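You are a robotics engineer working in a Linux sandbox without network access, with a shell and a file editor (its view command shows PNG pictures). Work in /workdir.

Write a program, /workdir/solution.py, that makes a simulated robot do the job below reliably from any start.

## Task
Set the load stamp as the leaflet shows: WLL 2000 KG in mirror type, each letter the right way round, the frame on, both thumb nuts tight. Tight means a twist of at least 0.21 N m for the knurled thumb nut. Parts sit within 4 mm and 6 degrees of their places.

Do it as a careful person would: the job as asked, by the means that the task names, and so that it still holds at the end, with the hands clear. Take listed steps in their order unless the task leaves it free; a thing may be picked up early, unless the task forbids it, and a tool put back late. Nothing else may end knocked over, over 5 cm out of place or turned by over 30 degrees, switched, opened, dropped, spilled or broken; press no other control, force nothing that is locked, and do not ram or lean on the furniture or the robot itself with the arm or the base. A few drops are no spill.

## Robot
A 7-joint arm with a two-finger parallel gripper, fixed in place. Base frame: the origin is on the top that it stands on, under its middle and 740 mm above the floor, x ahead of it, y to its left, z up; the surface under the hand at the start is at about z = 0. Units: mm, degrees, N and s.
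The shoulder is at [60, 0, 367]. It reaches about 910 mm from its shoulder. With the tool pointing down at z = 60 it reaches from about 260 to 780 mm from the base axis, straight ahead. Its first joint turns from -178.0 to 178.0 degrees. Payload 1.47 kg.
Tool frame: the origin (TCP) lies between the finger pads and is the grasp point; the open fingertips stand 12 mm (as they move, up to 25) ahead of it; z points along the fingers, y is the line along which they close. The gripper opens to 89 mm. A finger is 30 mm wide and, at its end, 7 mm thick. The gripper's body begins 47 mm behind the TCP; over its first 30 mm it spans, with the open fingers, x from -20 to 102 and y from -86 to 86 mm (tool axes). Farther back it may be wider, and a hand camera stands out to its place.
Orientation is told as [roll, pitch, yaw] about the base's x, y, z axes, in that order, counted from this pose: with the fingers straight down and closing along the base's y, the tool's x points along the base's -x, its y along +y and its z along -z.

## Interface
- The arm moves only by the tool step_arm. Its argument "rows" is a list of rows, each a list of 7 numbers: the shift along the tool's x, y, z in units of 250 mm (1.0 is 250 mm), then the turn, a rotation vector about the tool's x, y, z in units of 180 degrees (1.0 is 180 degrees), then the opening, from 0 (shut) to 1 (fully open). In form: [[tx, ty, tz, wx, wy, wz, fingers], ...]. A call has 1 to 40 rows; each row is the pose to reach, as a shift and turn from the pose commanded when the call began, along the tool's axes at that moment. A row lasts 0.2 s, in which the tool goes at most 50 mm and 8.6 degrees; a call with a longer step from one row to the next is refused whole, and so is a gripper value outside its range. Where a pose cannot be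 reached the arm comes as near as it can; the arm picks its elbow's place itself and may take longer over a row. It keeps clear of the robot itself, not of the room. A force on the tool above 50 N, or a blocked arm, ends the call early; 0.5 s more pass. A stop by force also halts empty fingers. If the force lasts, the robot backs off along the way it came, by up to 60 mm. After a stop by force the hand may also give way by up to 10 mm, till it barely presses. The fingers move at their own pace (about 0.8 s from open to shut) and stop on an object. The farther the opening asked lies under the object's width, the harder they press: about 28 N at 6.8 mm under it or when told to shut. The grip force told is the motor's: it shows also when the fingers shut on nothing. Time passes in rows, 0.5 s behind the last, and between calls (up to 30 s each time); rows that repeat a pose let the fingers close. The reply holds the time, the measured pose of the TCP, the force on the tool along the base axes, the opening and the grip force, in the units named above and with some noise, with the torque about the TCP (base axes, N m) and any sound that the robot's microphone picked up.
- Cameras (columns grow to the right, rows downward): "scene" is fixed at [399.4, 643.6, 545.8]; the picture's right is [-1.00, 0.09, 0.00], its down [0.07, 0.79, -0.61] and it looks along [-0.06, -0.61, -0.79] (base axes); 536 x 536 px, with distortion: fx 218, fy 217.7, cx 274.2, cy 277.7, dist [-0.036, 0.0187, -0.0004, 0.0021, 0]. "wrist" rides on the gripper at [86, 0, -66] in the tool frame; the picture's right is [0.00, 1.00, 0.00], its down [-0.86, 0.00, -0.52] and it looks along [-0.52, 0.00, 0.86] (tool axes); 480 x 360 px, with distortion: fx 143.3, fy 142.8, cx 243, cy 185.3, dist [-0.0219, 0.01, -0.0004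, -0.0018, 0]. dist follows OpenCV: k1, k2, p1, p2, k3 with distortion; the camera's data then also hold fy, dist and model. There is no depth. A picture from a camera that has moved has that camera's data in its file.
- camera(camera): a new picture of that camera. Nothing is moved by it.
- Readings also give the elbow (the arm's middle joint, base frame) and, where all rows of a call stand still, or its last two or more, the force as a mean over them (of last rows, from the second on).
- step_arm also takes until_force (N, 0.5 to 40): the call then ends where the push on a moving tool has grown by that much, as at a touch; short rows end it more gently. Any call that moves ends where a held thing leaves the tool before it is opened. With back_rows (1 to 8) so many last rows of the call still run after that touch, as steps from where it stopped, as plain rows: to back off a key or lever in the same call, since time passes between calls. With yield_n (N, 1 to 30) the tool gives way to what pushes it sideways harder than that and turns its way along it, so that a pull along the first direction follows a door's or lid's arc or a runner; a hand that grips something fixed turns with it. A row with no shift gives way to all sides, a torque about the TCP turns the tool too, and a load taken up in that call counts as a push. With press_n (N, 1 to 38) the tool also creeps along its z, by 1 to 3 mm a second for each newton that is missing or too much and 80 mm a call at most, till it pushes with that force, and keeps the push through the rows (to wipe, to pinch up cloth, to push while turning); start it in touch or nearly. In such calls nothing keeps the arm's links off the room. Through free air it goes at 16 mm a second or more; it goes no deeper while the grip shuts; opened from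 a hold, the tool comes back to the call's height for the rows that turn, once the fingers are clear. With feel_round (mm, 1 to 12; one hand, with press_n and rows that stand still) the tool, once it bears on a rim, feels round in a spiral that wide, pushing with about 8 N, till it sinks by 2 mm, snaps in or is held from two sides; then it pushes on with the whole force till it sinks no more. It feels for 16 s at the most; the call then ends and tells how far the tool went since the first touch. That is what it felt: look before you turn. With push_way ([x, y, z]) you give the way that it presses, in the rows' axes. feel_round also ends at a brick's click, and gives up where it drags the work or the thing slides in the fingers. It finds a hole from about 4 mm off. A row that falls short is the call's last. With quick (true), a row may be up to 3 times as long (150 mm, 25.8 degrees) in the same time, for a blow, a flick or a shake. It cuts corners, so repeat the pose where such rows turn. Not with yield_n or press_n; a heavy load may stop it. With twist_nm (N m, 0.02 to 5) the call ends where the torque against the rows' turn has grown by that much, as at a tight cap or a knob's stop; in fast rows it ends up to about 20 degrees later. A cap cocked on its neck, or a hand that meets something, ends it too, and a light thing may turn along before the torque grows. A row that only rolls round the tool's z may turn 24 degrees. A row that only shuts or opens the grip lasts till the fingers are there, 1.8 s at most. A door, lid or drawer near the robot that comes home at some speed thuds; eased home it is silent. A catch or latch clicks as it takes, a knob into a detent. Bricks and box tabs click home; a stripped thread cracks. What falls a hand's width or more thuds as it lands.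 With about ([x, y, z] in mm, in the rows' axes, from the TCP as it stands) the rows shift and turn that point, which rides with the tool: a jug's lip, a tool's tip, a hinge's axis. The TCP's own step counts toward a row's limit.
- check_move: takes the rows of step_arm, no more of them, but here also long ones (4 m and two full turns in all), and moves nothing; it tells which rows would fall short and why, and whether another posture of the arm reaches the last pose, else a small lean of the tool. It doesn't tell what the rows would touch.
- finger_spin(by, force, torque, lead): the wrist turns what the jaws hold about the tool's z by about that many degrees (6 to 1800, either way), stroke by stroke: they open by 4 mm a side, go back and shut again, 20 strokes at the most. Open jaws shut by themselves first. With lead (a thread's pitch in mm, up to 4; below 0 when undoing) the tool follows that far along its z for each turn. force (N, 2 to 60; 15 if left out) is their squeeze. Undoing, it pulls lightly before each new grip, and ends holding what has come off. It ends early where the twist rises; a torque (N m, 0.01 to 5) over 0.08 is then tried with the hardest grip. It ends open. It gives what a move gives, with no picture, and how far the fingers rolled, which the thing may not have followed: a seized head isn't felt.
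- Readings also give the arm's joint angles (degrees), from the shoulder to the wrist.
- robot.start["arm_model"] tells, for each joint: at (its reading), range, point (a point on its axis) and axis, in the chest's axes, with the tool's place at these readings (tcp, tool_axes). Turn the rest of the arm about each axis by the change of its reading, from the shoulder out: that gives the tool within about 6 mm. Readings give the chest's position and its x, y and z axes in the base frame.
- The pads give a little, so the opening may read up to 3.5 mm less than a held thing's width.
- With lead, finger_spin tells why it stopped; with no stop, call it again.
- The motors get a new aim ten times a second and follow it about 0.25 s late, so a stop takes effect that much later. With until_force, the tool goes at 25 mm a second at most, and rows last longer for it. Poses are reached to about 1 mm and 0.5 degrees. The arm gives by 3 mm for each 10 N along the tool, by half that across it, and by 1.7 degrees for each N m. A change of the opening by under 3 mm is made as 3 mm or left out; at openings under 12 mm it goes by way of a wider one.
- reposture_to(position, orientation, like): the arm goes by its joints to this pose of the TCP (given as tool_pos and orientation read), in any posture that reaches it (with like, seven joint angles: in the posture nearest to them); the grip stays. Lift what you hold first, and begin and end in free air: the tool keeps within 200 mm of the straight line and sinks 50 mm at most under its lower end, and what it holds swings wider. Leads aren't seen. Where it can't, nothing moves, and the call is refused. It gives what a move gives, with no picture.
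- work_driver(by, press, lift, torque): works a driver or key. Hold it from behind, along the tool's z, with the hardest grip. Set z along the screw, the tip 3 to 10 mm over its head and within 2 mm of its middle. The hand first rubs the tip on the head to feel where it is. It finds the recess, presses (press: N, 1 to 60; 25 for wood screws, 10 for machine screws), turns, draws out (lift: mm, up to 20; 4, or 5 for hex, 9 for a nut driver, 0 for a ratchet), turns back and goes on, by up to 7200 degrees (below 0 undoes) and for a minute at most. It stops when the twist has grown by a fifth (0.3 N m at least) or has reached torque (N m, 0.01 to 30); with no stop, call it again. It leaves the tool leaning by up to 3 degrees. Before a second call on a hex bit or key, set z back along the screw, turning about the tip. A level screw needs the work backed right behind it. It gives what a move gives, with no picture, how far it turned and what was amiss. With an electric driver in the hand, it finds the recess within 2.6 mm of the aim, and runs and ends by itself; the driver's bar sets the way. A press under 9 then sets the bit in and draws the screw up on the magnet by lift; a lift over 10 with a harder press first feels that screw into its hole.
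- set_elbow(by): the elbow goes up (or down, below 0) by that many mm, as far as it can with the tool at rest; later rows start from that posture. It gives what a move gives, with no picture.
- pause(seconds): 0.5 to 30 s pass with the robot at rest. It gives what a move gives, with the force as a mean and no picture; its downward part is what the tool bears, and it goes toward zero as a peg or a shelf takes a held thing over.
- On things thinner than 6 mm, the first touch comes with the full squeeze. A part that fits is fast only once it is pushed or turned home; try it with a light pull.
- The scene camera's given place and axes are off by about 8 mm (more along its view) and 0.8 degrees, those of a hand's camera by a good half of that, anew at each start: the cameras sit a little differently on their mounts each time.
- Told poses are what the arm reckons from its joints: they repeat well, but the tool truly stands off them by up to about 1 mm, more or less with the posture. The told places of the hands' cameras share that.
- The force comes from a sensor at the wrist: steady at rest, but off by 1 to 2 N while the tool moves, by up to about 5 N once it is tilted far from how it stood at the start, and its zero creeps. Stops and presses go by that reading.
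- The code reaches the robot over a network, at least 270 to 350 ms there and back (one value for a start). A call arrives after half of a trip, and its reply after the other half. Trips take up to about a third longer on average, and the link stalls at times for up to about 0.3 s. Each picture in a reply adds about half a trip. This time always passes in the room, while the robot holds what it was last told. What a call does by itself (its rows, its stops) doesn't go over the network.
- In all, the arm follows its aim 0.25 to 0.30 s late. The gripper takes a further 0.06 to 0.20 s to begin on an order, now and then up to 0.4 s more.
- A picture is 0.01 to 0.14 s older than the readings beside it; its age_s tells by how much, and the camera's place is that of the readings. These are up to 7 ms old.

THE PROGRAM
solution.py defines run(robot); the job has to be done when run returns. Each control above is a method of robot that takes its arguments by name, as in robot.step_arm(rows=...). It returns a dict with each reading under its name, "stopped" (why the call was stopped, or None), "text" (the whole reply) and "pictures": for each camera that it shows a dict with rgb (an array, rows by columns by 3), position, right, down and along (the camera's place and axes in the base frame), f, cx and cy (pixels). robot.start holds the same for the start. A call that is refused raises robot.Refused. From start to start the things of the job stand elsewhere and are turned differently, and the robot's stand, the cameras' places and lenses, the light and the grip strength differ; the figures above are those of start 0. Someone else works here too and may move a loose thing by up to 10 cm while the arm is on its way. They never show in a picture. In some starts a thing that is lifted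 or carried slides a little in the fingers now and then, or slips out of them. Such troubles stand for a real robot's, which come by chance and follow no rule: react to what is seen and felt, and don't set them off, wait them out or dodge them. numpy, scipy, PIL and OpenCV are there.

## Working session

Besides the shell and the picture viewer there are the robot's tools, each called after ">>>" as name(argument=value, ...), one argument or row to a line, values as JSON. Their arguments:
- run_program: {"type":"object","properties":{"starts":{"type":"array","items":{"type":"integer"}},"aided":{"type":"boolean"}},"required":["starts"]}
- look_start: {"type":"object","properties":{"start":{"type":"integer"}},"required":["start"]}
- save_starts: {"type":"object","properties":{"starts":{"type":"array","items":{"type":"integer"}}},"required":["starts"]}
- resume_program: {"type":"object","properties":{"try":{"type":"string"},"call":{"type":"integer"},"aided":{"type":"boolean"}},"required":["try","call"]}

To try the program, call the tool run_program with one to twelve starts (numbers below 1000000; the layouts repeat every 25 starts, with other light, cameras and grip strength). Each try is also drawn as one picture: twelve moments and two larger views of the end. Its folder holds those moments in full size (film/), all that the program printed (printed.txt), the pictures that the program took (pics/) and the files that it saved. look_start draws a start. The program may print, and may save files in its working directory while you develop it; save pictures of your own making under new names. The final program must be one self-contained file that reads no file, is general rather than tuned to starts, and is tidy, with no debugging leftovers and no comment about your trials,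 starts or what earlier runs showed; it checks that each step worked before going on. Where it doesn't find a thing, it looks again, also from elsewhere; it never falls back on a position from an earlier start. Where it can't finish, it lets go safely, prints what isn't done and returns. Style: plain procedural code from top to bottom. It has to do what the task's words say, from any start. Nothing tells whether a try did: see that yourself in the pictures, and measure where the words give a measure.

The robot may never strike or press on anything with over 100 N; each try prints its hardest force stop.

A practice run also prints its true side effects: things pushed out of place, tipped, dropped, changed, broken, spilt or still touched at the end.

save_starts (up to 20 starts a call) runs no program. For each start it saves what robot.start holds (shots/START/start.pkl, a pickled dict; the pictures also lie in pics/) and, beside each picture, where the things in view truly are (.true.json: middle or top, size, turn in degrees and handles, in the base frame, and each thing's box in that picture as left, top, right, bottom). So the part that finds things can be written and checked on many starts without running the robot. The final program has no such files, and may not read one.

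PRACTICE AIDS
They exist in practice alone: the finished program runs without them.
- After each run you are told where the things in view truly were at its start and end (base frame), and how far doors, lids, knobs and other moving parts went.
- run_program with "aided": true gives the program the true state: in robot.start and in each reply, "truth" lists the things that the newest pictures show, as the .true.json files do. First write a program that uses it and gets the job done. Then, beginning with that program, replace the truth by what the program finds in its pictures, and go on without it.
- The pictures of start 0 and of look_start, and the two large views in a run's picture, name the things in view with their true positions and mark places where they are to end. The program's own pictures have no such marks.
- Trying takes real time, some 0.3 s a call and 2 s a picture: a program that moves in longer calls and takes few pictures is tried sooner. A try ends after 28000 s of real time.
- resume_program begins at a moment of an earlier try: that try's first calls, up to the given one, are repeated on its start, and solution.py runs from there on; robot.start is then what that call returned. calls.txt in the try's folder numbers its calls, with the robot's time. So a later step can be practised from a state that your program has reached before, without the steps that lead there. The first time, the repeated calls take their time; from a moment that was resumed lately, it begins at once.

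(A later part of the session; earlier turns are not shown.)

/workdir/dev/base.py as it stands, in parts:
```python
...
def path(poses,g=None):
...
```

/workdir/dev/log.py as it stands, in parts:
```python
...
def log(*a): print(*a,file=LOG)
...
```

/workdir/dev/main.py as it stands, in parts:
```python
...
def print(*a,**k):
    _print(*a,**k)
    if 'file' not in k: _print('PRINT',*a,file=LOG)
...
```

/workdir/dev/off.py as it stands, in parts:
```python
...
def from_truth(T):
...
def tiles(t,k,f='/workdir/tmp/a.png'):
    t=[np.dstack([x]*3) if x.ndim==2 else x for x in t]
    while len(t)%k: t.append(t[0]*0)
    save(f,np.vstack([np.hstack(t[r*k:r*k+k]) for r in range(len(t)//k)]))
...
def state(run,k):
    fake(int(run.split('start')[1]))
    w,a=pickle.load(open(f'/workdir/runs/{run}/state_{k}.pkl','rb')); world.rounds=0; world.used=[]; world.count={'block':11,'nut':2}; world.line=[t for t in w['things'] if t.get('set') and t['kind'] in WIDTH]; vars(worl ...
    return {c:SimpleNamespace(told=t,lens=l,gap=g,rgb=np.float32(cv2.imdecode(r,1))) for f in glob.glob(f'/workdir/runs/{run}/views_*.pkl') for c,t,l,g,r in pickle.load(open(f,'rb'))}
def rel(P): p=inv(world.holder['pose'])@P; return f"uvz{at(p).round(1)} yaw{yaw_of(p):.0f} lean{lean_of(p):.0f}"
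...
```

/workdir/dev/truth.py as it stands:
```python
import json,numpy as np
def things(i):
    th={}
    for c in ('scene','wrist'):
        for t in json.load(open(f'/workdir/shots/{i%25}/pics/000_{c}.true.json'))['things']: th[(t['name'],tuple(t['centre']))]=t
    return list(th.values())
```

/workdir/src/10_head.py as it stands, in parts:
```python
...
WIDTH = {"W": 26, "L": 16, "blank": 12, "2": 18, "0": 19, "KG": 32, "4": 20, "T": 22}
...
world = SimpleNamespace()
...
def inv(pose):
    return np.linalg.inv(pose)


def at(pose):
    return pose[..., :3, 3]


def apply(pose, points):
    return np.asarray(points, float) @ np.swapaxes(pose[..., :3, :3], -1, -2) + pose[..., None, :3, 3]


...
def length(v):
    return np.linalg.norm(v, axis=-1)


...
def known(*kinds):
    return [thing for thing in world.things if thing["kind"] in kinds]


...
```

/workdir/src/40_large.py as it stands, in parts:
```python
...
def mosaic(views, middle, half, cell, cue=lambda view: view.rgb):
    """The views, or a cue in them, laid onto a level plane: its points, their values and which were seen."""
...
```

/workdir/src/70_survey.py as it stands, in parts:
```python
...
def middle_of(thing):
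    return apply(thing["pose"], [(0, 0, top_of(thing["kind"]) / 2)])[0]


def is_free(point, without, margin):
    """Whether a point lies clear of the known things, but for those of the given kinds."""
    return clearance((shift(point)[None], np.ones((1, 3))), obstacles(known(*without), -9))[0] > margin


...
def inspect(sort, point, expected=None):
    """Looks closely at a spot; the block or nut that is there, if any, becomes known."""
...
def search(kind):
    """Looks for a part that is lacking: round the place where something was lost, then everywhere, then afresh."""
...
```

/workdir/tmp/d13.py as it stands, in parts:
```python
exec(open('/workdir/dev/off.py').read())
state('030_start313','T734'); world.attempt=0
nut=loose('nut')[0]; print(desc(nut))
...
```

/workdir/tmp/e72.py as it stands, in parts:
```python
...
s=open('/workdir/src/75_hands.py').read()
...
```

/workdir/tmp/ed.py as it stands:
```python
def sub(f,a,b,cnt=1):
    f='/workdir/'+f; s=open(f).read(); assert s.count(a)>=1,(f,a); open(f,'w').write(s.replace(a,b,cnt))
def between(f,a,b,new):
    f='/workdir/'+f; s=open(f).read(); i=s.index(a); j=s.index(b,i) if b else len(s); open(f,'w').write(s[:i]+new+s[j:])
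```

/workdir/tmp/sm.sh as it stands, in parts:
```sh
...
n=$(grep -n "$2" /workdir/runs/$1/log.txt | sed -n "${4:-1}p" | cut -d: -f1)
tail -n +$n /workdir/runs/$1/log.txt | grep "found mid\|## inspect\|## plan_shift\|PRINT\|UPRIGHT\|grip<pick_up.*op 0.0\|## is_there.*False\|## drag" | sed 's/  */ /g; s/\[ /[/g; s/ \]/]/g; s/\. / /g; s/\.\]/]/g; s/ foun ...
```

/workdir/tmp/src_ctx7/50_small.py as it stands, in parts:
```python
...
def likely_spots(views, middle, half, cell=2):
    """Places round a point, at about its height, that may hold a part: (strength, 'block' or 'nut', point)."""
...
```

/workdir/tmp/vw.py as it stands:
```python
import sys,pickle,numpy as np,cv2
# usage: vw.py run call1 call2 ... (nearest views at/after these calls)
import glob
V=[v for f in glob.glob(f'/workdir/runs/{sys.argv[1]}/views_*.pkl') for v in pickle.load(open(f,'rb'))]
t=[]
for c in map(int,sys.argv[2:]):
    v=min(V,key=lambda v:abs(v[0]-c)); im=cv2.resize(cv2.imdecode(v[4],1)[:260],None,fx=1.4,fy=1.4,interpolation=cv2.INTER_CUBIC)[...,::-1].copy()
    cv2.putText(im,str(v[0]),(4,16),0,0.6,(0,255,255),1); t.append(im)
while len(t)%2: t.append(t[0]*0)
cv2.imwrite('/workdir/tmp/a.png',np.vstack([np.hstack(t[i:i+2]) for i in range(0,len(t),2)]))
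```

```bash
cd /workdir && sed -n 1,133p src/50_small.py; sed -n 155,200p src/50_small.py
```

```text
# ---------------------------------------------------------------- finding blocks and nuts

PATCH, PATCH_CELL = 75, 0.75


def goldness(rgb):
    """How far each pixel has the colour of a block's foot or letter, from 0 to 1."""
    smooth = cv2.GaussianBlur(rgb, (0, 0), 0.9)
    tint, light = chroma(smooth) - world.wood, smooth[..., 0] / np.median(rgb[:rgb.shape[0] // 2, :, 0])
    gold = np.clip((tint @ [1, -0.38] - 0.04) / 0.05, 0, 1) * np.clip(1.5 - tint[..., 1] / 0.1, 0, 1)
    return np.float32(gold * np.clip(3 * light - 0.6, 0, 1))


def darkness(rgb):
    green = cv2.GaussianBlur(rgb[..., 1], (0, 0), 0.9)
    return np.float32(np.clip(2.5 * np.log((cv2.medianBlur(np.uint8(green), 51) + 4.0) / (green + 4)) - 0.5, 0, 1))


def edge_maps(rgb, cell):
    """For eight directions, how clearly an edge runs that way at each cell, from -1 to 1."""
    logs = np.log(rgb + 10)
    along_y, along_x = np.gradient(logs - 0.6 * logs.mean(2, keepdims=True), cell, axis=(0, 1))
    slopes = np.array([length(along_y * np.cos(a) - along_x * np.sin(a)) for a in np.arange(8) * np.pi / 8])
    slopes = slopes / (slopes.max(0) + 0.025)
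    return slopes - np.roll(slopes, 4, 0)


def roundness(edges, radius):
    """How clearly a circle with a radius of so many cells runs round each cell."""
    steps = [np.int32(np.round([-radius * np.cos(a), radius * np.sin(a)])) for a in np.arange(16) * np.pi / 8]
    return np.mean([np.roll(edges[k % 8], step, (0, 1)) for k, step in enumerate(steps)], 0)


def block_cues(view):
    """The gold and the dark in a picture that no known block explains."""
    mask = np.ones(view.rgb.shape[:2], np.float32)
    for block in known(*WIDTH):
        pixels, seen = project(view, apply(block["pose"], corners(block["kind"])))
        if seen.any():
            cv2.fillConvexPoly(mask, cv2.convexHull(np.int32(pixels.round())), 0)
    return np.dstack([goldness(view.rgb), darkness(view.rgb)]) * cv2.erode(mask, None)[..., None]


def likely_spots(views, middle, half, cell=2):
    """Places round a point, at about its height, that may hold a part: (strength, 'block' or 'nut', point)."""
    points, maps, seen = mosaic(views, middle, half, cell, block_cues)
    gold, dark = np.moveaxis(cv2.GaussianBlur(maps * seen[..., None], (0, 0), 8 / cell), -1, 0)
    edges = edge_maps(mosaic(views, middle, half, cell)[1], cell)
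    nut = 0.8 * roundness(edges, NUT_WIDTH / 2 / cell) + 0.4 * roundness(edges, STUD_WIDTH / 2 / cell) - gold - 0.2
    block = np.minimum(gold * 4, 1) * np.minimum(0.3 + dark * 4, 1) + gold / 2
    spots = []
    for sort, strength, mass in (("block", block, gold * (dark + gold)), ("nut", nut, nut.clip(0) ** 4)):
        peaks = (strength == cv2.dilate(np.float64(strength), np.ones((11, 11)))) & (strength > 0.1) & seen
        for value, point in zip(strength[peaks], points[peaks]):
            for _ in range(3):
                near = length(points - point) < 22
                point = np.average(points[near], 0, mass[near] + 1e-9)
            spots.append((float(value), sort, point))
    return sorted(spots, key=lambda spot: -spot[0])


@functools.lru_cache(None)
def gold_faces(kind):
    """Points on a block's foot and letter, and their normals times the area that each stands for."""
    if kind == "nut":
        return np.zeros((2, 0, 3))
    half, points, normals = np.array([WIDTH[kind], FLANGE, FLANGE_TOP]) / 2, [], []
    for axis, sign in itertools.product(range(3), (-1, 1)):
        counts = np.where(np.arange(3) == axis, 1, np.round(half / 2.2)).astype(int)
        ticks = [[sign] if k == axis else (np.arange(n) + 0.5) / n * 2 - 1 for k, n in enumerate(counts)]
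        face = [half * p + half * Z for p in itertools.product(*ticks)]
        points += face
        normals += [np.eye(3)[axis] * sign * 4 * half.prod() / half[axis] / len(face)] * len(face)
    for x, y in itertools.product(np.arange(-15, 15.1, 2.0), np.arange(-8, 8.1, 2.0)):
        if sum(cv2.pointPolygonTest(np.float32(ring), (x, y), False) > 0 for ring in GLYPHS.get(kind, [])) % 2:
            points.append((x, y, FACE))
            normals.append(4 * Z)
    return np.array(points), np.array(normals)


def clue_maps(view, middle):
    """The view laid flat round a point, as a stack of maps: edges in eight directions, then gold."""
    _, maps, seen = mosaic([view], middle, PATCH, PATCH_CELL, lambda view: np.dstack([view.rgb, goldness(view.rgb)]))
    edges = edge_maps(cv2.GaussianBlur(maps[..., :3], (0, 0), 1.1), PATCH_CELL)
    stack = np.concatenate([edges - 0.2, 0.45 * (maps[None, ..., 3] - 0.3)])
    return np.float32(stack * cv2.erode(np.uint8(seen), np.ones((7, 7)))), eye_of(view), middle


def agreement(kind, poses, clues, shifts=np.zeros((1, 2))):
    """How well a part agrees with the views at each of the poses, moved by each of the level shifts."""
    (edges, ways), (faces, normals) = outline(kind), gold_faces(kind)
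    model, total = np.vstack([edges, faces]), np.zeros((len(poses), len(shifts)))
    points = apply(poses, model)
    for stack, eye, middle in clues:
        own_eyes, size = apply(inv(poses), [eye]), stack.shape[1]
        scale = (eye[2] - middle[2]) / (eye[2] - points[..., 2:])
        flats = eye[:2] + (points[..., :2] - eye[:2]) * scale
        ends = apply(poses, edges + ways)
        runs = eye[:2] + (ends[..., :2] - eye[:2]) * (eye[2] - middle[2]) / (eye[2] - ends[..., 2:]) - flats[:, :len(edges)]
        layers = np.round(np.arctan2(runs[..., 1], runs[..., 0]) / np.pi * 8) % 8
        layers = np.hstack([layers, np.full((len(poses), len(faces)), 8)])
        weights = np.hstack([length(runs), (unit(own_eyes - faces) * normals).sum(2)])
        which, k = np.nonzero((weights > 0.3) & ~hidden(np.broadcast_to(model, points.shape), own_eyes, solid(kind)))
        cells = np.clip((flats[which, k] - middle[:2] + PATCH) / PATCH_CELL, 0, size - 1) + layers[which, k, None] * [0, size]
        pixels = np.float32(cells[:, None]) + np.float32(scale[which, k, None] / PATCH_CELL) * np.float32(shifts)
        values = sample(stack.reshape(-1, size), pixels)
        total += np.float32((which == np.arange(len(poses))[:, None]) * weights[which, k]) @ values
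    return total / len(clues)


def ground_at(point):
    """The height of the large thing, or the table, on which something at this point would rest."""
    ground = 0
    for thing in known("board", "holder", "rest", "frame"):
        poses, halves = moved(thing["pose"], shape(thing["kind"]))
        under = (abs(apply(inv(poses), [point])[:, 0]) < halves)[:, :2].all(1) & (halves[:, :2].max(1) > 10)
        in_pocket = thing is world.holder and (abs(apply(inv(thing["pose"]), [point])[0, :2]) < (POCKET_END, 9)).all()
        ground = max([ground, POCKET_FLOOR] if in_pocket else [ground, *(at(poses)[:, 2] + halves[:, 2])[under]])
    return ground


def corners(kind):
    poses, halves = solid(kind)
    return apply(poses, halves[:, None] * list(itertools.product((-1, 1), repeat=3))).reshape(-1, 3)


def rested(kind, attitude, point, ground):
    """A part in this attitude with its middle over the point and its lowest corner on the ground."""
    middle = apply(attitude, [(0, 0, top_of(kind) / 2)])[0]
    return shift(point[:2] - middle[:2], ground - apply(attitude, corners(kind))[:, 2].min()) @ attitude


def guesses(kinds, point, leans, clues):
    """Rough poses of parts near the point, the likeliest first."""
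    ticks, found = np.arange(-14, 15, 2), []
    shifts = np.array([s for s in itertools.product(ticks, ticks) if length(s) < 15.5])
    posts = np.array([shift(point + [*s, 0]) for s in shifts])[:, None], np.ones((1, 3))
    room = clearance(posts, obstacles(known(*LARGE), -9))
    shifts = shifts[room >= min(3, room.max())]
    for kind in kinds:
        for attitude, ground in attitudes(kind, point, leans):
            pose = rested(kind, attitude, np.zeros(2), ground)
            poses = np.array([flat(*point[:2], yaw) for yaw in range(0, 360, 10)]) @ pose
            scores = agreement(kind, poses, clues, shifts)
            best, moved_by = np.unravel_index(scores.argmax(), scores.shape)
            found.append({"kind": kind, "pose": shift(shifts[moved_by], 0) @ poses[best], "score": scores.max()})
    return best_first(found)


def refined(starts, leans, views, clues):
    """The parts fitted to their edges, either way round, the best first. One that runs into a known part counts less."""
    parts = [dict(start, pose=start["pose"] @ turn(Z, half_turn)) for start in starts
             for half_turn in ([0] if start["kind"] in SYMMETRIC else [0, 180])]
    for part in parts:
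        fit_edges([part], views, (3, 2, 1.5) if leans else (3, 1.5), (5, 5, 3 * leans, 8 * leans, 8 * leans, 8))
        room = clearance(moved(part["pose"], solid(part["kind"])), obstacles(known(*LARGE), -50))[0]
        weight = np.interp(room, (-6, -2), (0.5, 1)) * (0.93 if leans else 1)
        part["score"] = agreement(part["kind"], part["pose"][None], clues)[0, 0] * weight
    return best_first(parts)


def is_leaning(part):
    return min(abs(lean_of(part["pose"]) - lean_of(lie)) for lie in lies(part["kind"])) > 6


def read_part(views, point, kinds):
    """The part that the views show near the point, with its kind, its pose and how well it agrees."""
    clues = [clue_maps(view, point) for view in views]
    level = refined(guesses(kinds, point, False, clues)[:8], False, views, clues)
    leaning = refined(level[:1] + guesses(kinds, point, True, clues)[:10], True, views, clues)
    return best_first([*level, *filter(is_leaning, leaning)])[0]
```

```bash
cd /workdir && cat > tmp/fp.py <<'E'
import glob,re,collections,numpy as np
S=collections.defaultdict(list)
for f in sorted(glob.glob('/workdir/runs/0[23][6-9019]_start*/log.txt')):
    if int(f.split('/')[3][:3])<26: continue
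    L=open(f).read().split('\n'); started=False
    for i,l in enumerate(L):
        if l.startswith('STEP') and not l.startswith('STEP 0'): started=True
        if '## inspect' in l and started:
            j=i-1; T=[]
            while 'TRUE' in L[j]: T.append(L[j].split()[1]); j-=1
            R=[]
            while 'read_part' in L[j]: R.append(L[j]); j-=1
            if not R: continue
            r=max(R,key=lambda r:int(re.search(r' s(-?\d+) ',r)[1])); s=int(re.search(r' s(-?\d+) ',r)[1]); kind=r.split()[2]; lean=int(re.search(r'lean(\d+)',r)[1])
            sort=l.split()[2]; real=any((t=='nut')==(sort=='nut') for t in T)
            key=(kind if kind in('blank','nut') else 'letter', 'rim' if kind=='nut' and 60<lean<120 else '', real)
            S[key].append(s)
for k in sorted(S): v=sorted(S[k]); print(k,len(v), v[:22] if k[2] else v[-22:])
E
python3 tmp/fp.py
```

```text
('blank', '', False) 82 [-5, -4, -4, -3, -2, -2, -2, -2, -2, -2, -1, -1, 1, 1, 1, 2, 2, 3, 3, 4, 4, 6]
('blank', '', True) 50 [26, 33, 34, 34, 38, 65, 75, 78, 79, 79, 80, 82, 84, 85, 88, 92, 95, 95, 95, 96, 98, 100]
('letter', '', False) 37 [20, 21, 21, 22, 23, 24, 24, 24, 25, 25, 26, 26, 28, 29, 29, 29, 30, 38, 40, 41, 50, 56]
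('letter', '', True) 211 [15, 16, 87, 109, 112, 112, 115, 116, 123, 125, 126, 128, 133, 134, 135, 135, 135, 136, 137, 141, 144, 146]
('nut', '', False) 4 [-8, -7, 70, 79]
('nut', '', True) 46 [47, 50, 53, 57, 64, 69, 69, 70, 70, 71, 71, 71, 72, 72, 73, 73, 73, 74, 75, 75, 75, 75]
('nut', 'rim', False) 7 [10, 11, 14, 17, 22, 25, 30]
('nut', 'rim', True) 10 [24, 32, 32, 32, 32, 35, 35, 35, 37, 40]
```

```bash
cd /workdir && sed -i 's/            S\[key\].append(s)/            S[key].append(s)\n            if (kind=="nut" and not real and s>0) or (key[0]=="letter" and ((s>35 and not real) or (s<100 and real))): print(f[14:27],r.split("read_part")[1][:60],l.split("inspect")[1][:28])/' tmp/fp.py && python3 tmp/fp.py | grep -v "^(" | sed 's/  */ /g'; python3 - <<'E'
import re
L=open('/workdir/runs/031_start419/log.txt').read().split('\n')
i=[k for k,l in enumerate(L) if 'TRUE blank' in l and 'found' in l][0]
print([l.split()[0] for l in L[i-16:i] if 'camera' in l])
L=open('/workdir/runs/031_start405/log.txt').read().split('\n')
i=[k for k,l in enumerate(L) if 'TRUE nut [-158' in l and 'found' in l][0]
print([l.split()[0] for l in L[i-16:i] if 'camera' in l])
E
grep "^STEP" -A1 runs/031_start404/log.txt | grep -v "^--" | cut -c1-30 | tr '\n' ' '; grep -c "## inspect.*None" runs/031_start*/log.txt | tr '\n' ' ' | sed 's/runs.031_start//g; s/.log.txt//g'
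```

```text
026_start2020 L uvz[ 380.4 -117.1 17.3] yaw-89 lean120 s56 24.3s block [ 382. -146. 14.] -
026_start2020 W uvz[ 380.8 -118.2 22. ] yaw65 lean90 s50 15.1s block [ 383. -147. 14.] -
026_start2022 W uvz[ 82.8 -100.2 16. ] yaw133 lean101 s15 2.2s block [ 66. -105. 14.] -
028_start1018 nut uvz[-43.8 59.7 13. ] yaw-101 lean180 s70 0.4s nut [-59. 81. 7.] -> nut
030_start305/ KG uvz[281.7 -89.3 25. ] yaw-177 lean101 s41 24.0s block [270. -69. 14.] -> N
030_start316/ nut uvz[-53.8 109.3 13. ] yaw149 lean180 s79 0.4s nut [-54. 109. 14.] -> nut
031_start405/ nut uvz[-109.6 -22.3 35.2] yaw-94 lean90 s14 2.3s nut [-99. -2. 14.] -> Non
031_start405/ nut uvz[-151.3 -9.6 14.6] yaw-123 lean100 s17 2.0s nut [-132. 3. 14.] -> 
031_start405/ nut uvz[-147.9 1.5 38.4] yaw63 lean99 s25 3.1s nut [-136. -8. 22.] -> 
031_start405/ nut uvz[-146. 9.2 12.9] yaw180 lean90 s10 3.2s nut [-136. -8. 22.] -> 
031_start405/ nut uvz[18.3 95.2 40.9] yaw174 lean90 s30 1.9s nut [ 0. 112. 14.] -> Non
031_start405/ nut uvz[-148.3 -6.7 12.9] yaw4 lean90 s11 1.9s nut [-136. -4. 22.] -> 
031_start405/ nut uvz[-147.9 4.6 38.6] yaw-19 lean100 s22 3.2s nut [-136. -4. 22.] -> 
031_start407/ 0 uvz[266.2 315.6 0. ] yaw17 lean0 s87 2.4s block [265. 320. 14.] -> 0
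031_start419/ KG uvz[ 203.4 -166.3 21.3] yaw-170 lean108 s40 19.3s block [ 184. -157. 14.] -
031_start419/ 0 uvz[ -2.4 154.4 16. ] yaw-102 lean101 s16 1.7s block [-13. 175. 14.] -> N
031_start419/ KG uvz[ 220.1 -166.2 16. ] yaw4 lean101 s38 19.5s block [ 239. -147. 14.] -
['586', '591', '595']
['972', '976', '980']
STEP 0 finding the parts 1 t1 move<survey<insist 1  uvz STEP 1 setting block 1 (W)   ## setting_grasp W uvz[198.9 STEP 2 setting block 2 (L)   ## setting_grasp L uvz[285.9 STEP 3 setting block 3 (L)   ## plan_shift L uvz[-286.2   STEP 4 setting block 4 (blank)   ## setting_grasp blank uvz[- STEP 5 setting block 5 (2)   ## setting_grasp 2 uvz[-110. STEP 6 setting block 6 (0)   ## setting_grasp 0 uvz[-270. STEP 7 setting block 7 (0)   ## setting_grasp 0 uvz[-270. STEP 8 setting block 8 (0) 746 t1783 move<grip<search 3   STEP 9 setting block 9 (KG)   ## setting_grasp KG uvz[-45. STEP 10 putting the frame on 844 t2033 move<grip<put_frame_ STEP 11 tightening the first n 878 t2094 move<grip<pick_up 3  STEP 12 tightening the second  923 t2334 move<grip<pick_up 3  STEP 13 trying the first nut a 965 t2560 move<grip<fasten 3   400:4 401:0 402:3 403:0 404:35 405:39 406:0 407:0 413:0 414:1 418:5 419:77 
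```

```bash
cd /workdir && python3 tmp/vw.py 031_start419 586 591 595 40 && cp tmp/a.png tmp/b.png && python3 tmp/vw.py 031_start405 972 976 && python3 -c "
import cv2,numpy as np
cv2.imwrite('tmp/a.png',np.vstack([cv2.imread('tmp/b.png'),cv2.imread('tmp/a.png')]))"; grep "^STEP\|## inspect" runs/031_start404/log.txt | sed 's/  */ /g; s/## inspect//; s/ [0-9.]*s$//; s/\. / /g; s/uvz//' | cut -c1-60 | tr '\n' ';'
```

```text
STEP 0 finding the parts;  block [ 394 -191 14.] -> None;  block [ 360 -178 14.] -> None;  block [150 -39 14.] -> None;  block [ 129 -121 14.] -> None;  block [115 -41 14.] -> None;  block [158 35 14.] -> None;  nut [100 71 14.] -> nut [100 70.8 0 ] yaw-86 lean0 s74;  block [201 132 14.] -> W [198.9 129.5 9 ] yaw-130 lean0 s1;  block [136 156 14.] -> 0 [135.6 157.6 0 ] yaw-175 lean0 s1;  block [303 101 14.] -> T [305.8 98.5 9 ] yaw-8 lean0 s199;  block [285 233 14.] -> L [285.9 236.1 0 ] yaw-100 lean0 s1;  block [545 161 14.] -> None;  block [ 443 -208 14.] -> None;  block [ 435 -219 14.] -> None;  block [ 358 -185 14.] -> None;  block [ 338 -184 14.] -> None;  block [ 289 -186 14.] -> None;  block [ 266 -191 14.] -> None;  block [ 197 -207 14.] -> None;  block [ 140 -184 14.] -> None;  block [ 103 -191 14.] -> None;  block [ 78 -196 14.] -> None;  block [ 10 -126 14.] -> None;  block [ -13 -130 14.] -> None;  block [-46 -71 14.] -> KG [-45.6 -71 0 ] yaw-139 lean0 s32;  block [-109 -65 14.] -> 2 [-110.3 -64.2 0 ] yaw3 lean0 s16;  block [ 17 109 14.] -> None;  block [-16 122 14.] -> None;  block [ 80 163 14.] -> None;  block [-46 174 14.] -> None;  block [-10 189 14.] -> None;  nut [-125 164 14.] -> nut [-125.2 163.6 0 ] yaw-87 lean0 s;  block [-217 107 14.] -> 4 [-214.1 108.6 9 ] yaw5 lean0 s13;  block [-193 176 14.] -> None;  block [-264 153 14.] ->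 0 [-270.7 144.8 9 ] yaw106 lean0 s;  block [-288 200 14.] -> L [-286.2 196.9 8 ] yaw-124 lean90;  block [-247 -161 14.] -> blank [-242.8 -159.3 0 ] yaw154 l;  block [ 158 -258 14.] -> None;  block [ 163 -249 14.] -> None;  block [ 148 -319 14.] -> None;  block [ 145 -339 14.] -> None;  block [ 132 -386 14.] -> None;  block [ 33 -476 14.] -> None;  block [318 404 14.] -> None;STEP 1 setting block 1 (W);STEP 2 setting block 2 (L);STEP 3 setting block 3 (L);  block [ 74 145 8.] -> L [ 54.9 147.2 8 ] yaw-7 lean90 s116;  block [ -96 -118 15.] -> L [ -95.3 -118 0 ] yaw-6 lean0 s1;STEP 4 setting block 4 (blank);STEP 5 setting block 5 (2);STEP 6 setting block 6 (0);STEP 7 setting block 7 (0);  block [134 138 15.] -> 0 [133.5 138.7 0 ] yaw114 lean0 s20;STEP 8 setting block 8 (0);  block [ -6 155 14.] -> 0 [-14.5 156.9 0 ] yaw100 lean0 s18;  block [309 171 14.] -> None;  block [323 173 14.] -> None;  block [334 213 14.] -> None;STEP 9 setting block 9 (KG);STEP 10 putting the frame on;STEP 11 tightening the first nut;STEP 12 tightening the second nut;STEP 13 trying the first nut again;
```

View /workdir/tmp/a.png

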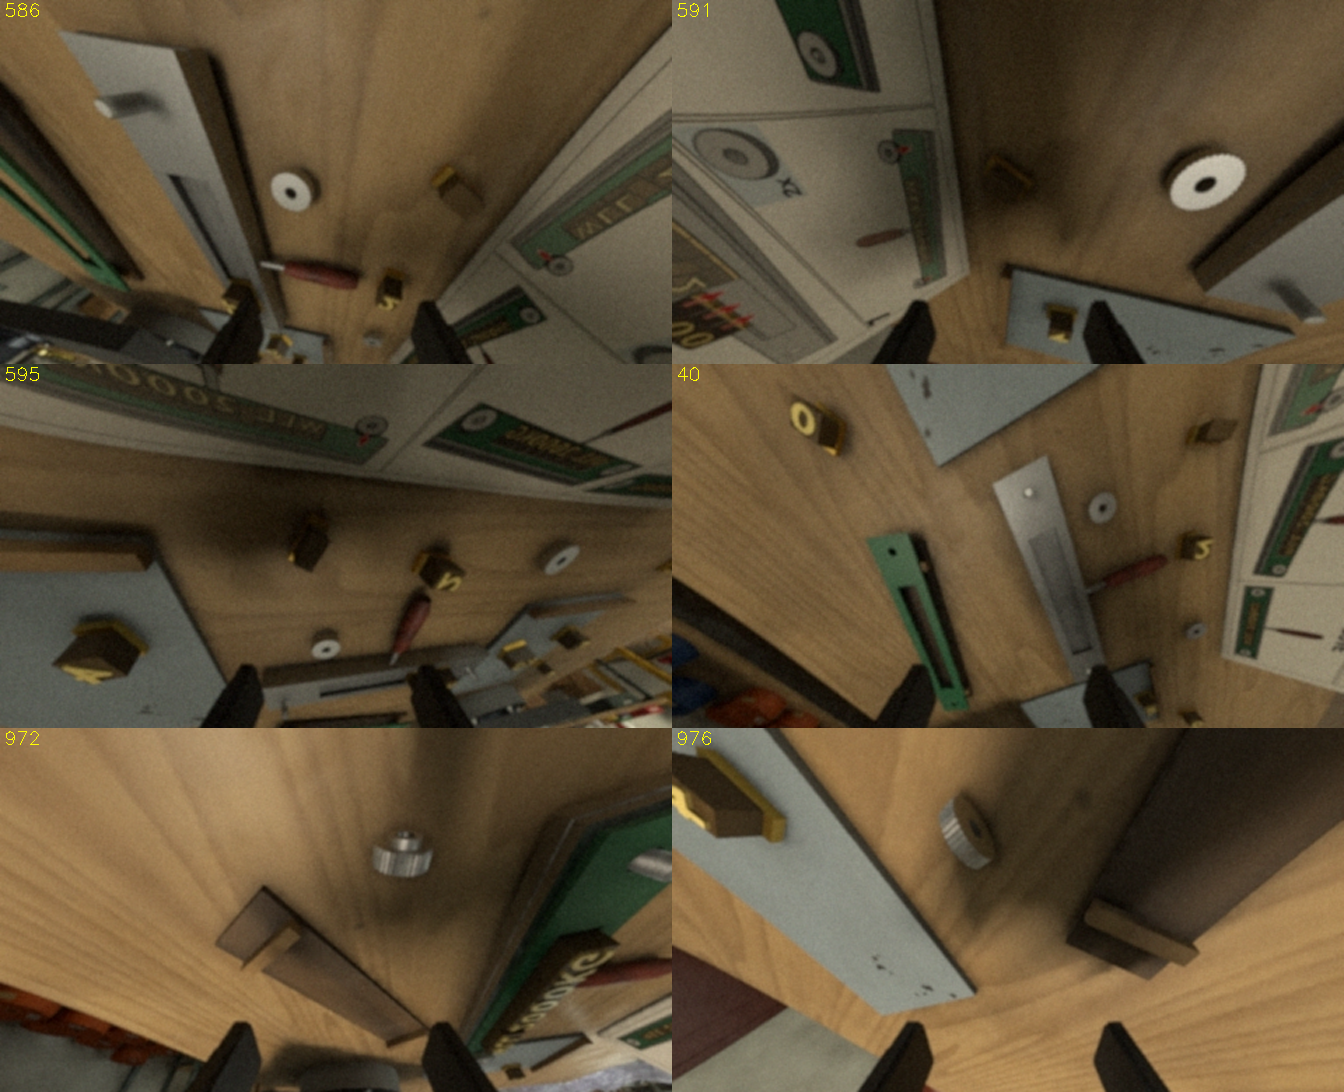

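```bash
cd /workdir && cat > tmp/sp.py <<'E'
exec(open('/workdir/dev/off.py').read())
import os
for run in sys.argv[1:]:
    run=os.path.basename(run); V=state(run,1); world.attempt=0
    L=open(f'/workdir/runs/{run}/log.txt').read().split('\n'); i=[k for k,l in enumerate(L) if '## read_part' in l][0]
    cams=[int(l.split()[0]) for l in L[:i] if 'camera' in l]
    k=[k for k,l in enumerate(L) if '## fit_edges' in l][1]; n=int(L[k].split()[3][:-1]); last=[int(l.split()[0]) for l in L[:k] if 'camera' in l][-n:]
    parts=known(*WIDTH,'nut'); world.things=[t for t in world.things if t['kind'] not in (*WIDTH,'nut')]
    spots=[s for s in likely_spots([V[c] for c in last],np.array([*at(world.holder['pose'])[:2],14]),600) if s[0]>0.22 and is_free(s[2],['board'],1)]
    real=lambda s:min(length((middle_of(p)-s[2])[:2]) for p in parts)<25
    tr=sorted((round(max([s[0] for s in spots if length((middle_of(p)-s[2])[:2])<25]+[0]),2),p['kind']) for p in parts)
    fa=sorted([round(s[0],2) for s in spots if not real(s)])[::-1]
    print(run[9:],world.wood.round(2),len(parts),'true',tr[:4],'false',len(fa),fa[:6])
E
ls -d runs/031_* runs/030_start3{05,10,13,16} | OMP_NUM_THREADS=1 xargs -P4 -n4 python3 tmp/sp.py | sort | sed "s/[(),']//g"
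```

```text
305 [-0.3  -0.71] 13 true [0.36 blank 0.71 nut 0.71 nut 1.02 4] false 4 [0.43 0.37 0.31 0.26]
310 [-0.15 -0.55] 13 true [0.41 0 0.69 nut 0.75 nut 0.79 blank] false 3 [0.59 0.27 0.26]
313 [-0.19 -0.56] 12 true [0.44 L 0.66 nut 0.67 nut 0.84 T] false 1 [1.19]
316 [-0.18 -0.49] 13 true [0.67 nut 0.69 nut 0.79 blank 1.14 4] false 2 [0.35 0.33]
400 [-0.21 -0.61] 13 true [0.67 nut 0.73 nut 0.77 blank 1.07 4] false 3 [0.43 0.39 0.33]
401 [-0.23 -0.6 ] 13 true [0.55 blank 0.72 nut 0.74 nut 0.79 T] false 0 []
402 [-0.18 -0.52] 12 true [0.63 blank 0.67 nut 0.7 T 0.72 nut] false 3 [1.17 1.13 0.22]
403 [-0.17 -0.53] 13 true [0.61 blank 0.61 nut 0.65 nut 1.13 0] false 0 []
404 [-0.16 -0.44] 12 true [0.67 nut 0.69 nut 1.11 0 1.13 blank] false 27 [1.29 1.11 1.08 0.66 0.53 0.47]
405 [-0.23 -0.64] 13 true [0.34 blank 0.68 nut 0.71 nut 0.98 0] false 8 [0.8 0.65 0.5 0.43 0.34 0.34]
406 [-0.19 -0.55] 13 true [0.72 nut 0.74 nut 0.86 T 1.02 4] false 0 []
407 [-0.14 -0.47] 13 true [0.69 nut 0.71 nut 0.97 blank 1.13 0] false 0 []
413 [-0.22 -0.65] 13 true [0.66 nut 0.7 nut 0.79 L 0.9 blank] false 0 []
414 [-0.19 -0.55] 13 true [0.63 nut 0.73 nut 1.13 blank 1.14 T] false 1 [0.28]
418 [-0.22 -0.61] 13 true [0.55 blank 0.65 nut 0.7 0 0.73 nut] false 7 [0.67 0.36 0.33 0.28 0.26 0.24]
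419 [-0.22 -0.65] 12 true [0.63 nut 0.63 nut 1.15 L 1.16 4] false 13 [0.88 0.62 0.47 0.37 0.36 0.33]
```

```bash
cd /workdir && cat > tmp/t.py <<'E'
exec(open('/workdir/dev/off.py').read())
t=[]
for run in ('031_start404','031_start402','030_start313'):
    V=state(run,1); world.attempt=0; H=world.holder['pose']
    L=open(f'/workdir/runs/{run}/log.txt').read().split('\n')
    k=[k for k,l in enumerate(L) if '## fit_edges' in l][1]; n=int(L[k].split()[3][:-1]); last=[int(l.split()[0]) for l in L[:k] if 'camera' in l][-n:]
    parts=known(*WIDTH,'nut'); world.things=[t for t in world.things if t['kind'] not in (*WIDTH,'nut')]
    T=[x for x in from_truth(true_things(int(run[-3:])%25)) if x['kind'] in WIDTH]
    print(run,sorted(p['kind'] for p in parts),[(x['kind'],rel(x['pose'])) for x in T if min(length((middle_of(p)-at(x['pose']))[:2]) for p in parts)>20])
    vs=[V[c] for c in last]; mid=np.array([*at(H)[:2],14])
    spots=[s for s in likely_spots(vs,mid,600) if s[0]>0.9 and is_free(s[2],['board'],1) and min(length((middle_of(p)-s[2])[:2]) for p in parts)>25]
    print([(round(s[0],2),apply(inv(H),[s[2]])[0].round()) for s in spots])
    print([l[12:50] for l in L[:L.index('STEP 1 setting block 1 (W)')] if '## inspect' in l and 'None' in l][:4])
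    c=spots[0][2]; pts,maps,seen=mosaic(vs,c,200,1,block_cues); t+=[mosaic(vs,c,200,1)[1],np.dstack([maps[...,0],maps[...,0],maps[...,1]])*255]
tiles(t[0::2]+t[1::2],3)
E
python3 tmp/t.py
```

```text
031_start404 ['0', '0', '2', '4', 'KG', 'L', 'L', 'T', 'W', 'blank', 'nut', 'nut'] [('0', 'uvz[ 77.7 161.8   0. ] yaw99 lean0')]
[(1.29, array([ 80., 163.,  14.])), (1.11, array([ 138., -184.,   14.])), (1.08, array([  78., -195.,   14.]))]
[' block [ 394. -191.   14.] -> None 5.4', ' block [ 360. -178.   14.] -> None 5.3', ' block [150. -39.  14.] -> None 39.7s', ' block [ 129. -121.   14.] -> None 66.']
031_start402 ['0', '0', '2', '4', 'KG', 'L', 'L', 'T', 'W', 'blank', 'nut', 'nut'] [('0', 'uvz[257.5 107.3   9. ] yaw-115 lean0')]
[(1.17, array([260., 108.,  14.])), (1.13, array([260., 109.,  14.]))]
[' block [260. 108.  14.] -> None 2.7s', ' block [260. 109.  14.] -> None 4.5s', ' block [  69. -188.   14.] -> None 64.']
030_start313 ['0', '0', '2', '4', 'KG', 'L', 'L', 'T', 'W', 'blank', 'nut', 'nut'] [('0', 'uvz[255.  -32.6   9. ] yaw65 lean0')]
[(1.19, array([258., -32.,  14.]))]
[' block [258. -32.  14.] -> None 2.8s']
```

View /workdir/tmp/a.png

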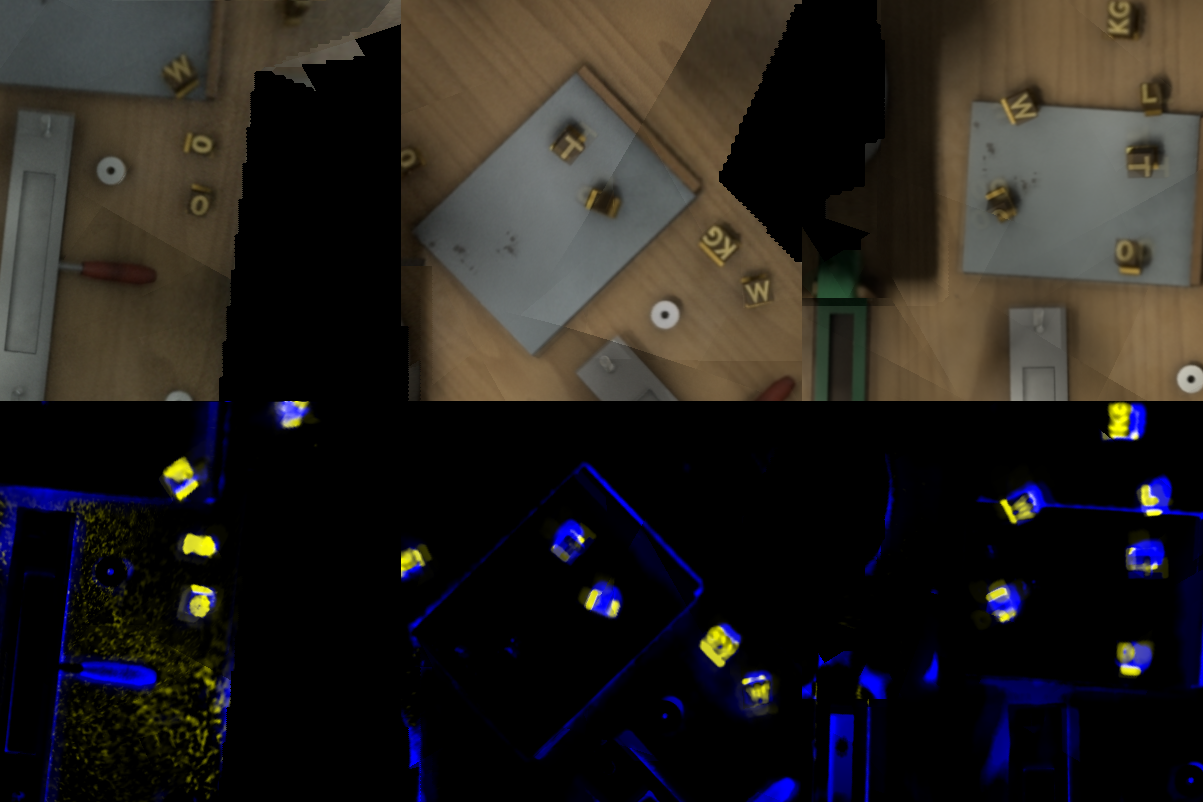

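```bash
cd /workdir && cat > tmp/e.py <<'E'
from ed import *
sub('src/50_small.py','''    gold = np.clip((tint @ [1, -0.38] - 0.04) / 0.05, 0, 1) * np.clip(1.5 - tint[..., 1] / 0.1, 0, 1)
''','''    yellow = tint @ [1, -0.38]
    around = cv2.medianBlur(np.uint8(1000 * np.clip(yellow, 0, 0.05)), 61) / 1000
    gold = np.clip((yellow - around - 0.04) / 0.05, 0, 1) * np.clip(1.5 - tint[..., 1] / 0.1, 0, 1)
''')
E
(cd tmp && python3 e.py); ls -d runs/031_* runs/030_start3{05,10,13,16} | OMP_NUM_THREADS=1 xargs -P4 -n4 python3 tmp/sp.py | sort | sed "s/[(),']//g"
```

```text
305 [-0.3  -0.71] 13 true [0.23 blank 0.67 T 0.71 nut 0.71 nut] false 0 []
310 [-0.15 -0.55] 13 true [0.41 0 0.69 T 0.69 nut 0.72 4] false 0 []
313 [-0.19 -0.56] 12 true [0.44 L 0.58 T 0.66 nut 0.67 nut] false 1 [1.15]
316 [-0.18 -0.49] 13 true [0.65 blank 0.67 nut 0.69 nut 0.82 T] false 0 []
400 [-0.21 -0.61] 13 true [0.67 blank 0.67 nut 0.73 nut 0.77 T] false 0 []
401 [-0.23 -0.6 ] 13 true [0.5 T 0.55 blank 0.66 4 0.72 W] false 0 []
402 [-0.18 -0.52] 12 true [0.53 T 0.63 blank 0.67 nut 0.72 nut] false 2 [1.14 0.94]
403 [-0.17 -0.53] 13 true [0.59 blank 0.6 T 0.61 nut 0.65 nut] false 0 []
404 [-0.16 -0.44] 12 true [0.64 T 0.67 nut 0.7 nut 0.77 4] false 3 [1.25 0.34 0.25]
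405 [-0.23 -0.64] 13 true [0 blank 0.6 T 0.68 nut 0.71 nut] false 4 [0.8 0.35 0.26 0.26]
406 [-0.19 -0.55] 13 true [0.47 T 0.59 L 0.67 4 0.72 nut] false 0 []
407 [-0.14 -0.47] 13 true [0.69 nut 0.71 nut 0.8 4 0.81 0] false 0 []
413 [-0.22 -0.65] 13 true [0.62 T 0.66 nut 0.7 nut 0.74 L] false 0 []
414 [-0.19 -0.55] 13 true [0.43 T 0.64 nut 0.73 nut 0.76 blank] false 0 []
418 [-0.22 -0.61] 13 true [0.45 blank 0.6 0 0.65 nut 0.73 nut] false 0 []
419 [-0.22 -0.65] 12 true [0.63 nut 0.63 nut 0.91 4 1.03 T] false 5 [0.55 0.3 0.29 0.25 0.24]
```

```bash
cd /workdir && wc -l src/*.py dev/*.py
```

```text
   230 src/10_head.py
   241 src/20_arm.py
    82 src/30_look.py
    62 src/40_large.py
   137 src/45_edges.py
   195 src/50_small.py
   222 src/60_plan.py
   152 src/70_survey.py
   173 src/75_hands.py
   402 src/80_job.py
    23 dev/aid.py
    61 dev/base.py
    19 dev/cam.py
    28 dev/chaos.py
    49 dev/collect.py
    65 dev/dims1.py
    37 dev/e1.py
    72 dev/e2.py
     8 dev/e3.py
    14 dev/e4.py
    50 dev/log.py
    62 dev/main.py
    54 dev/off.py
     3 dev/t1.py
     6 dev/truth.py
  2447 total
```

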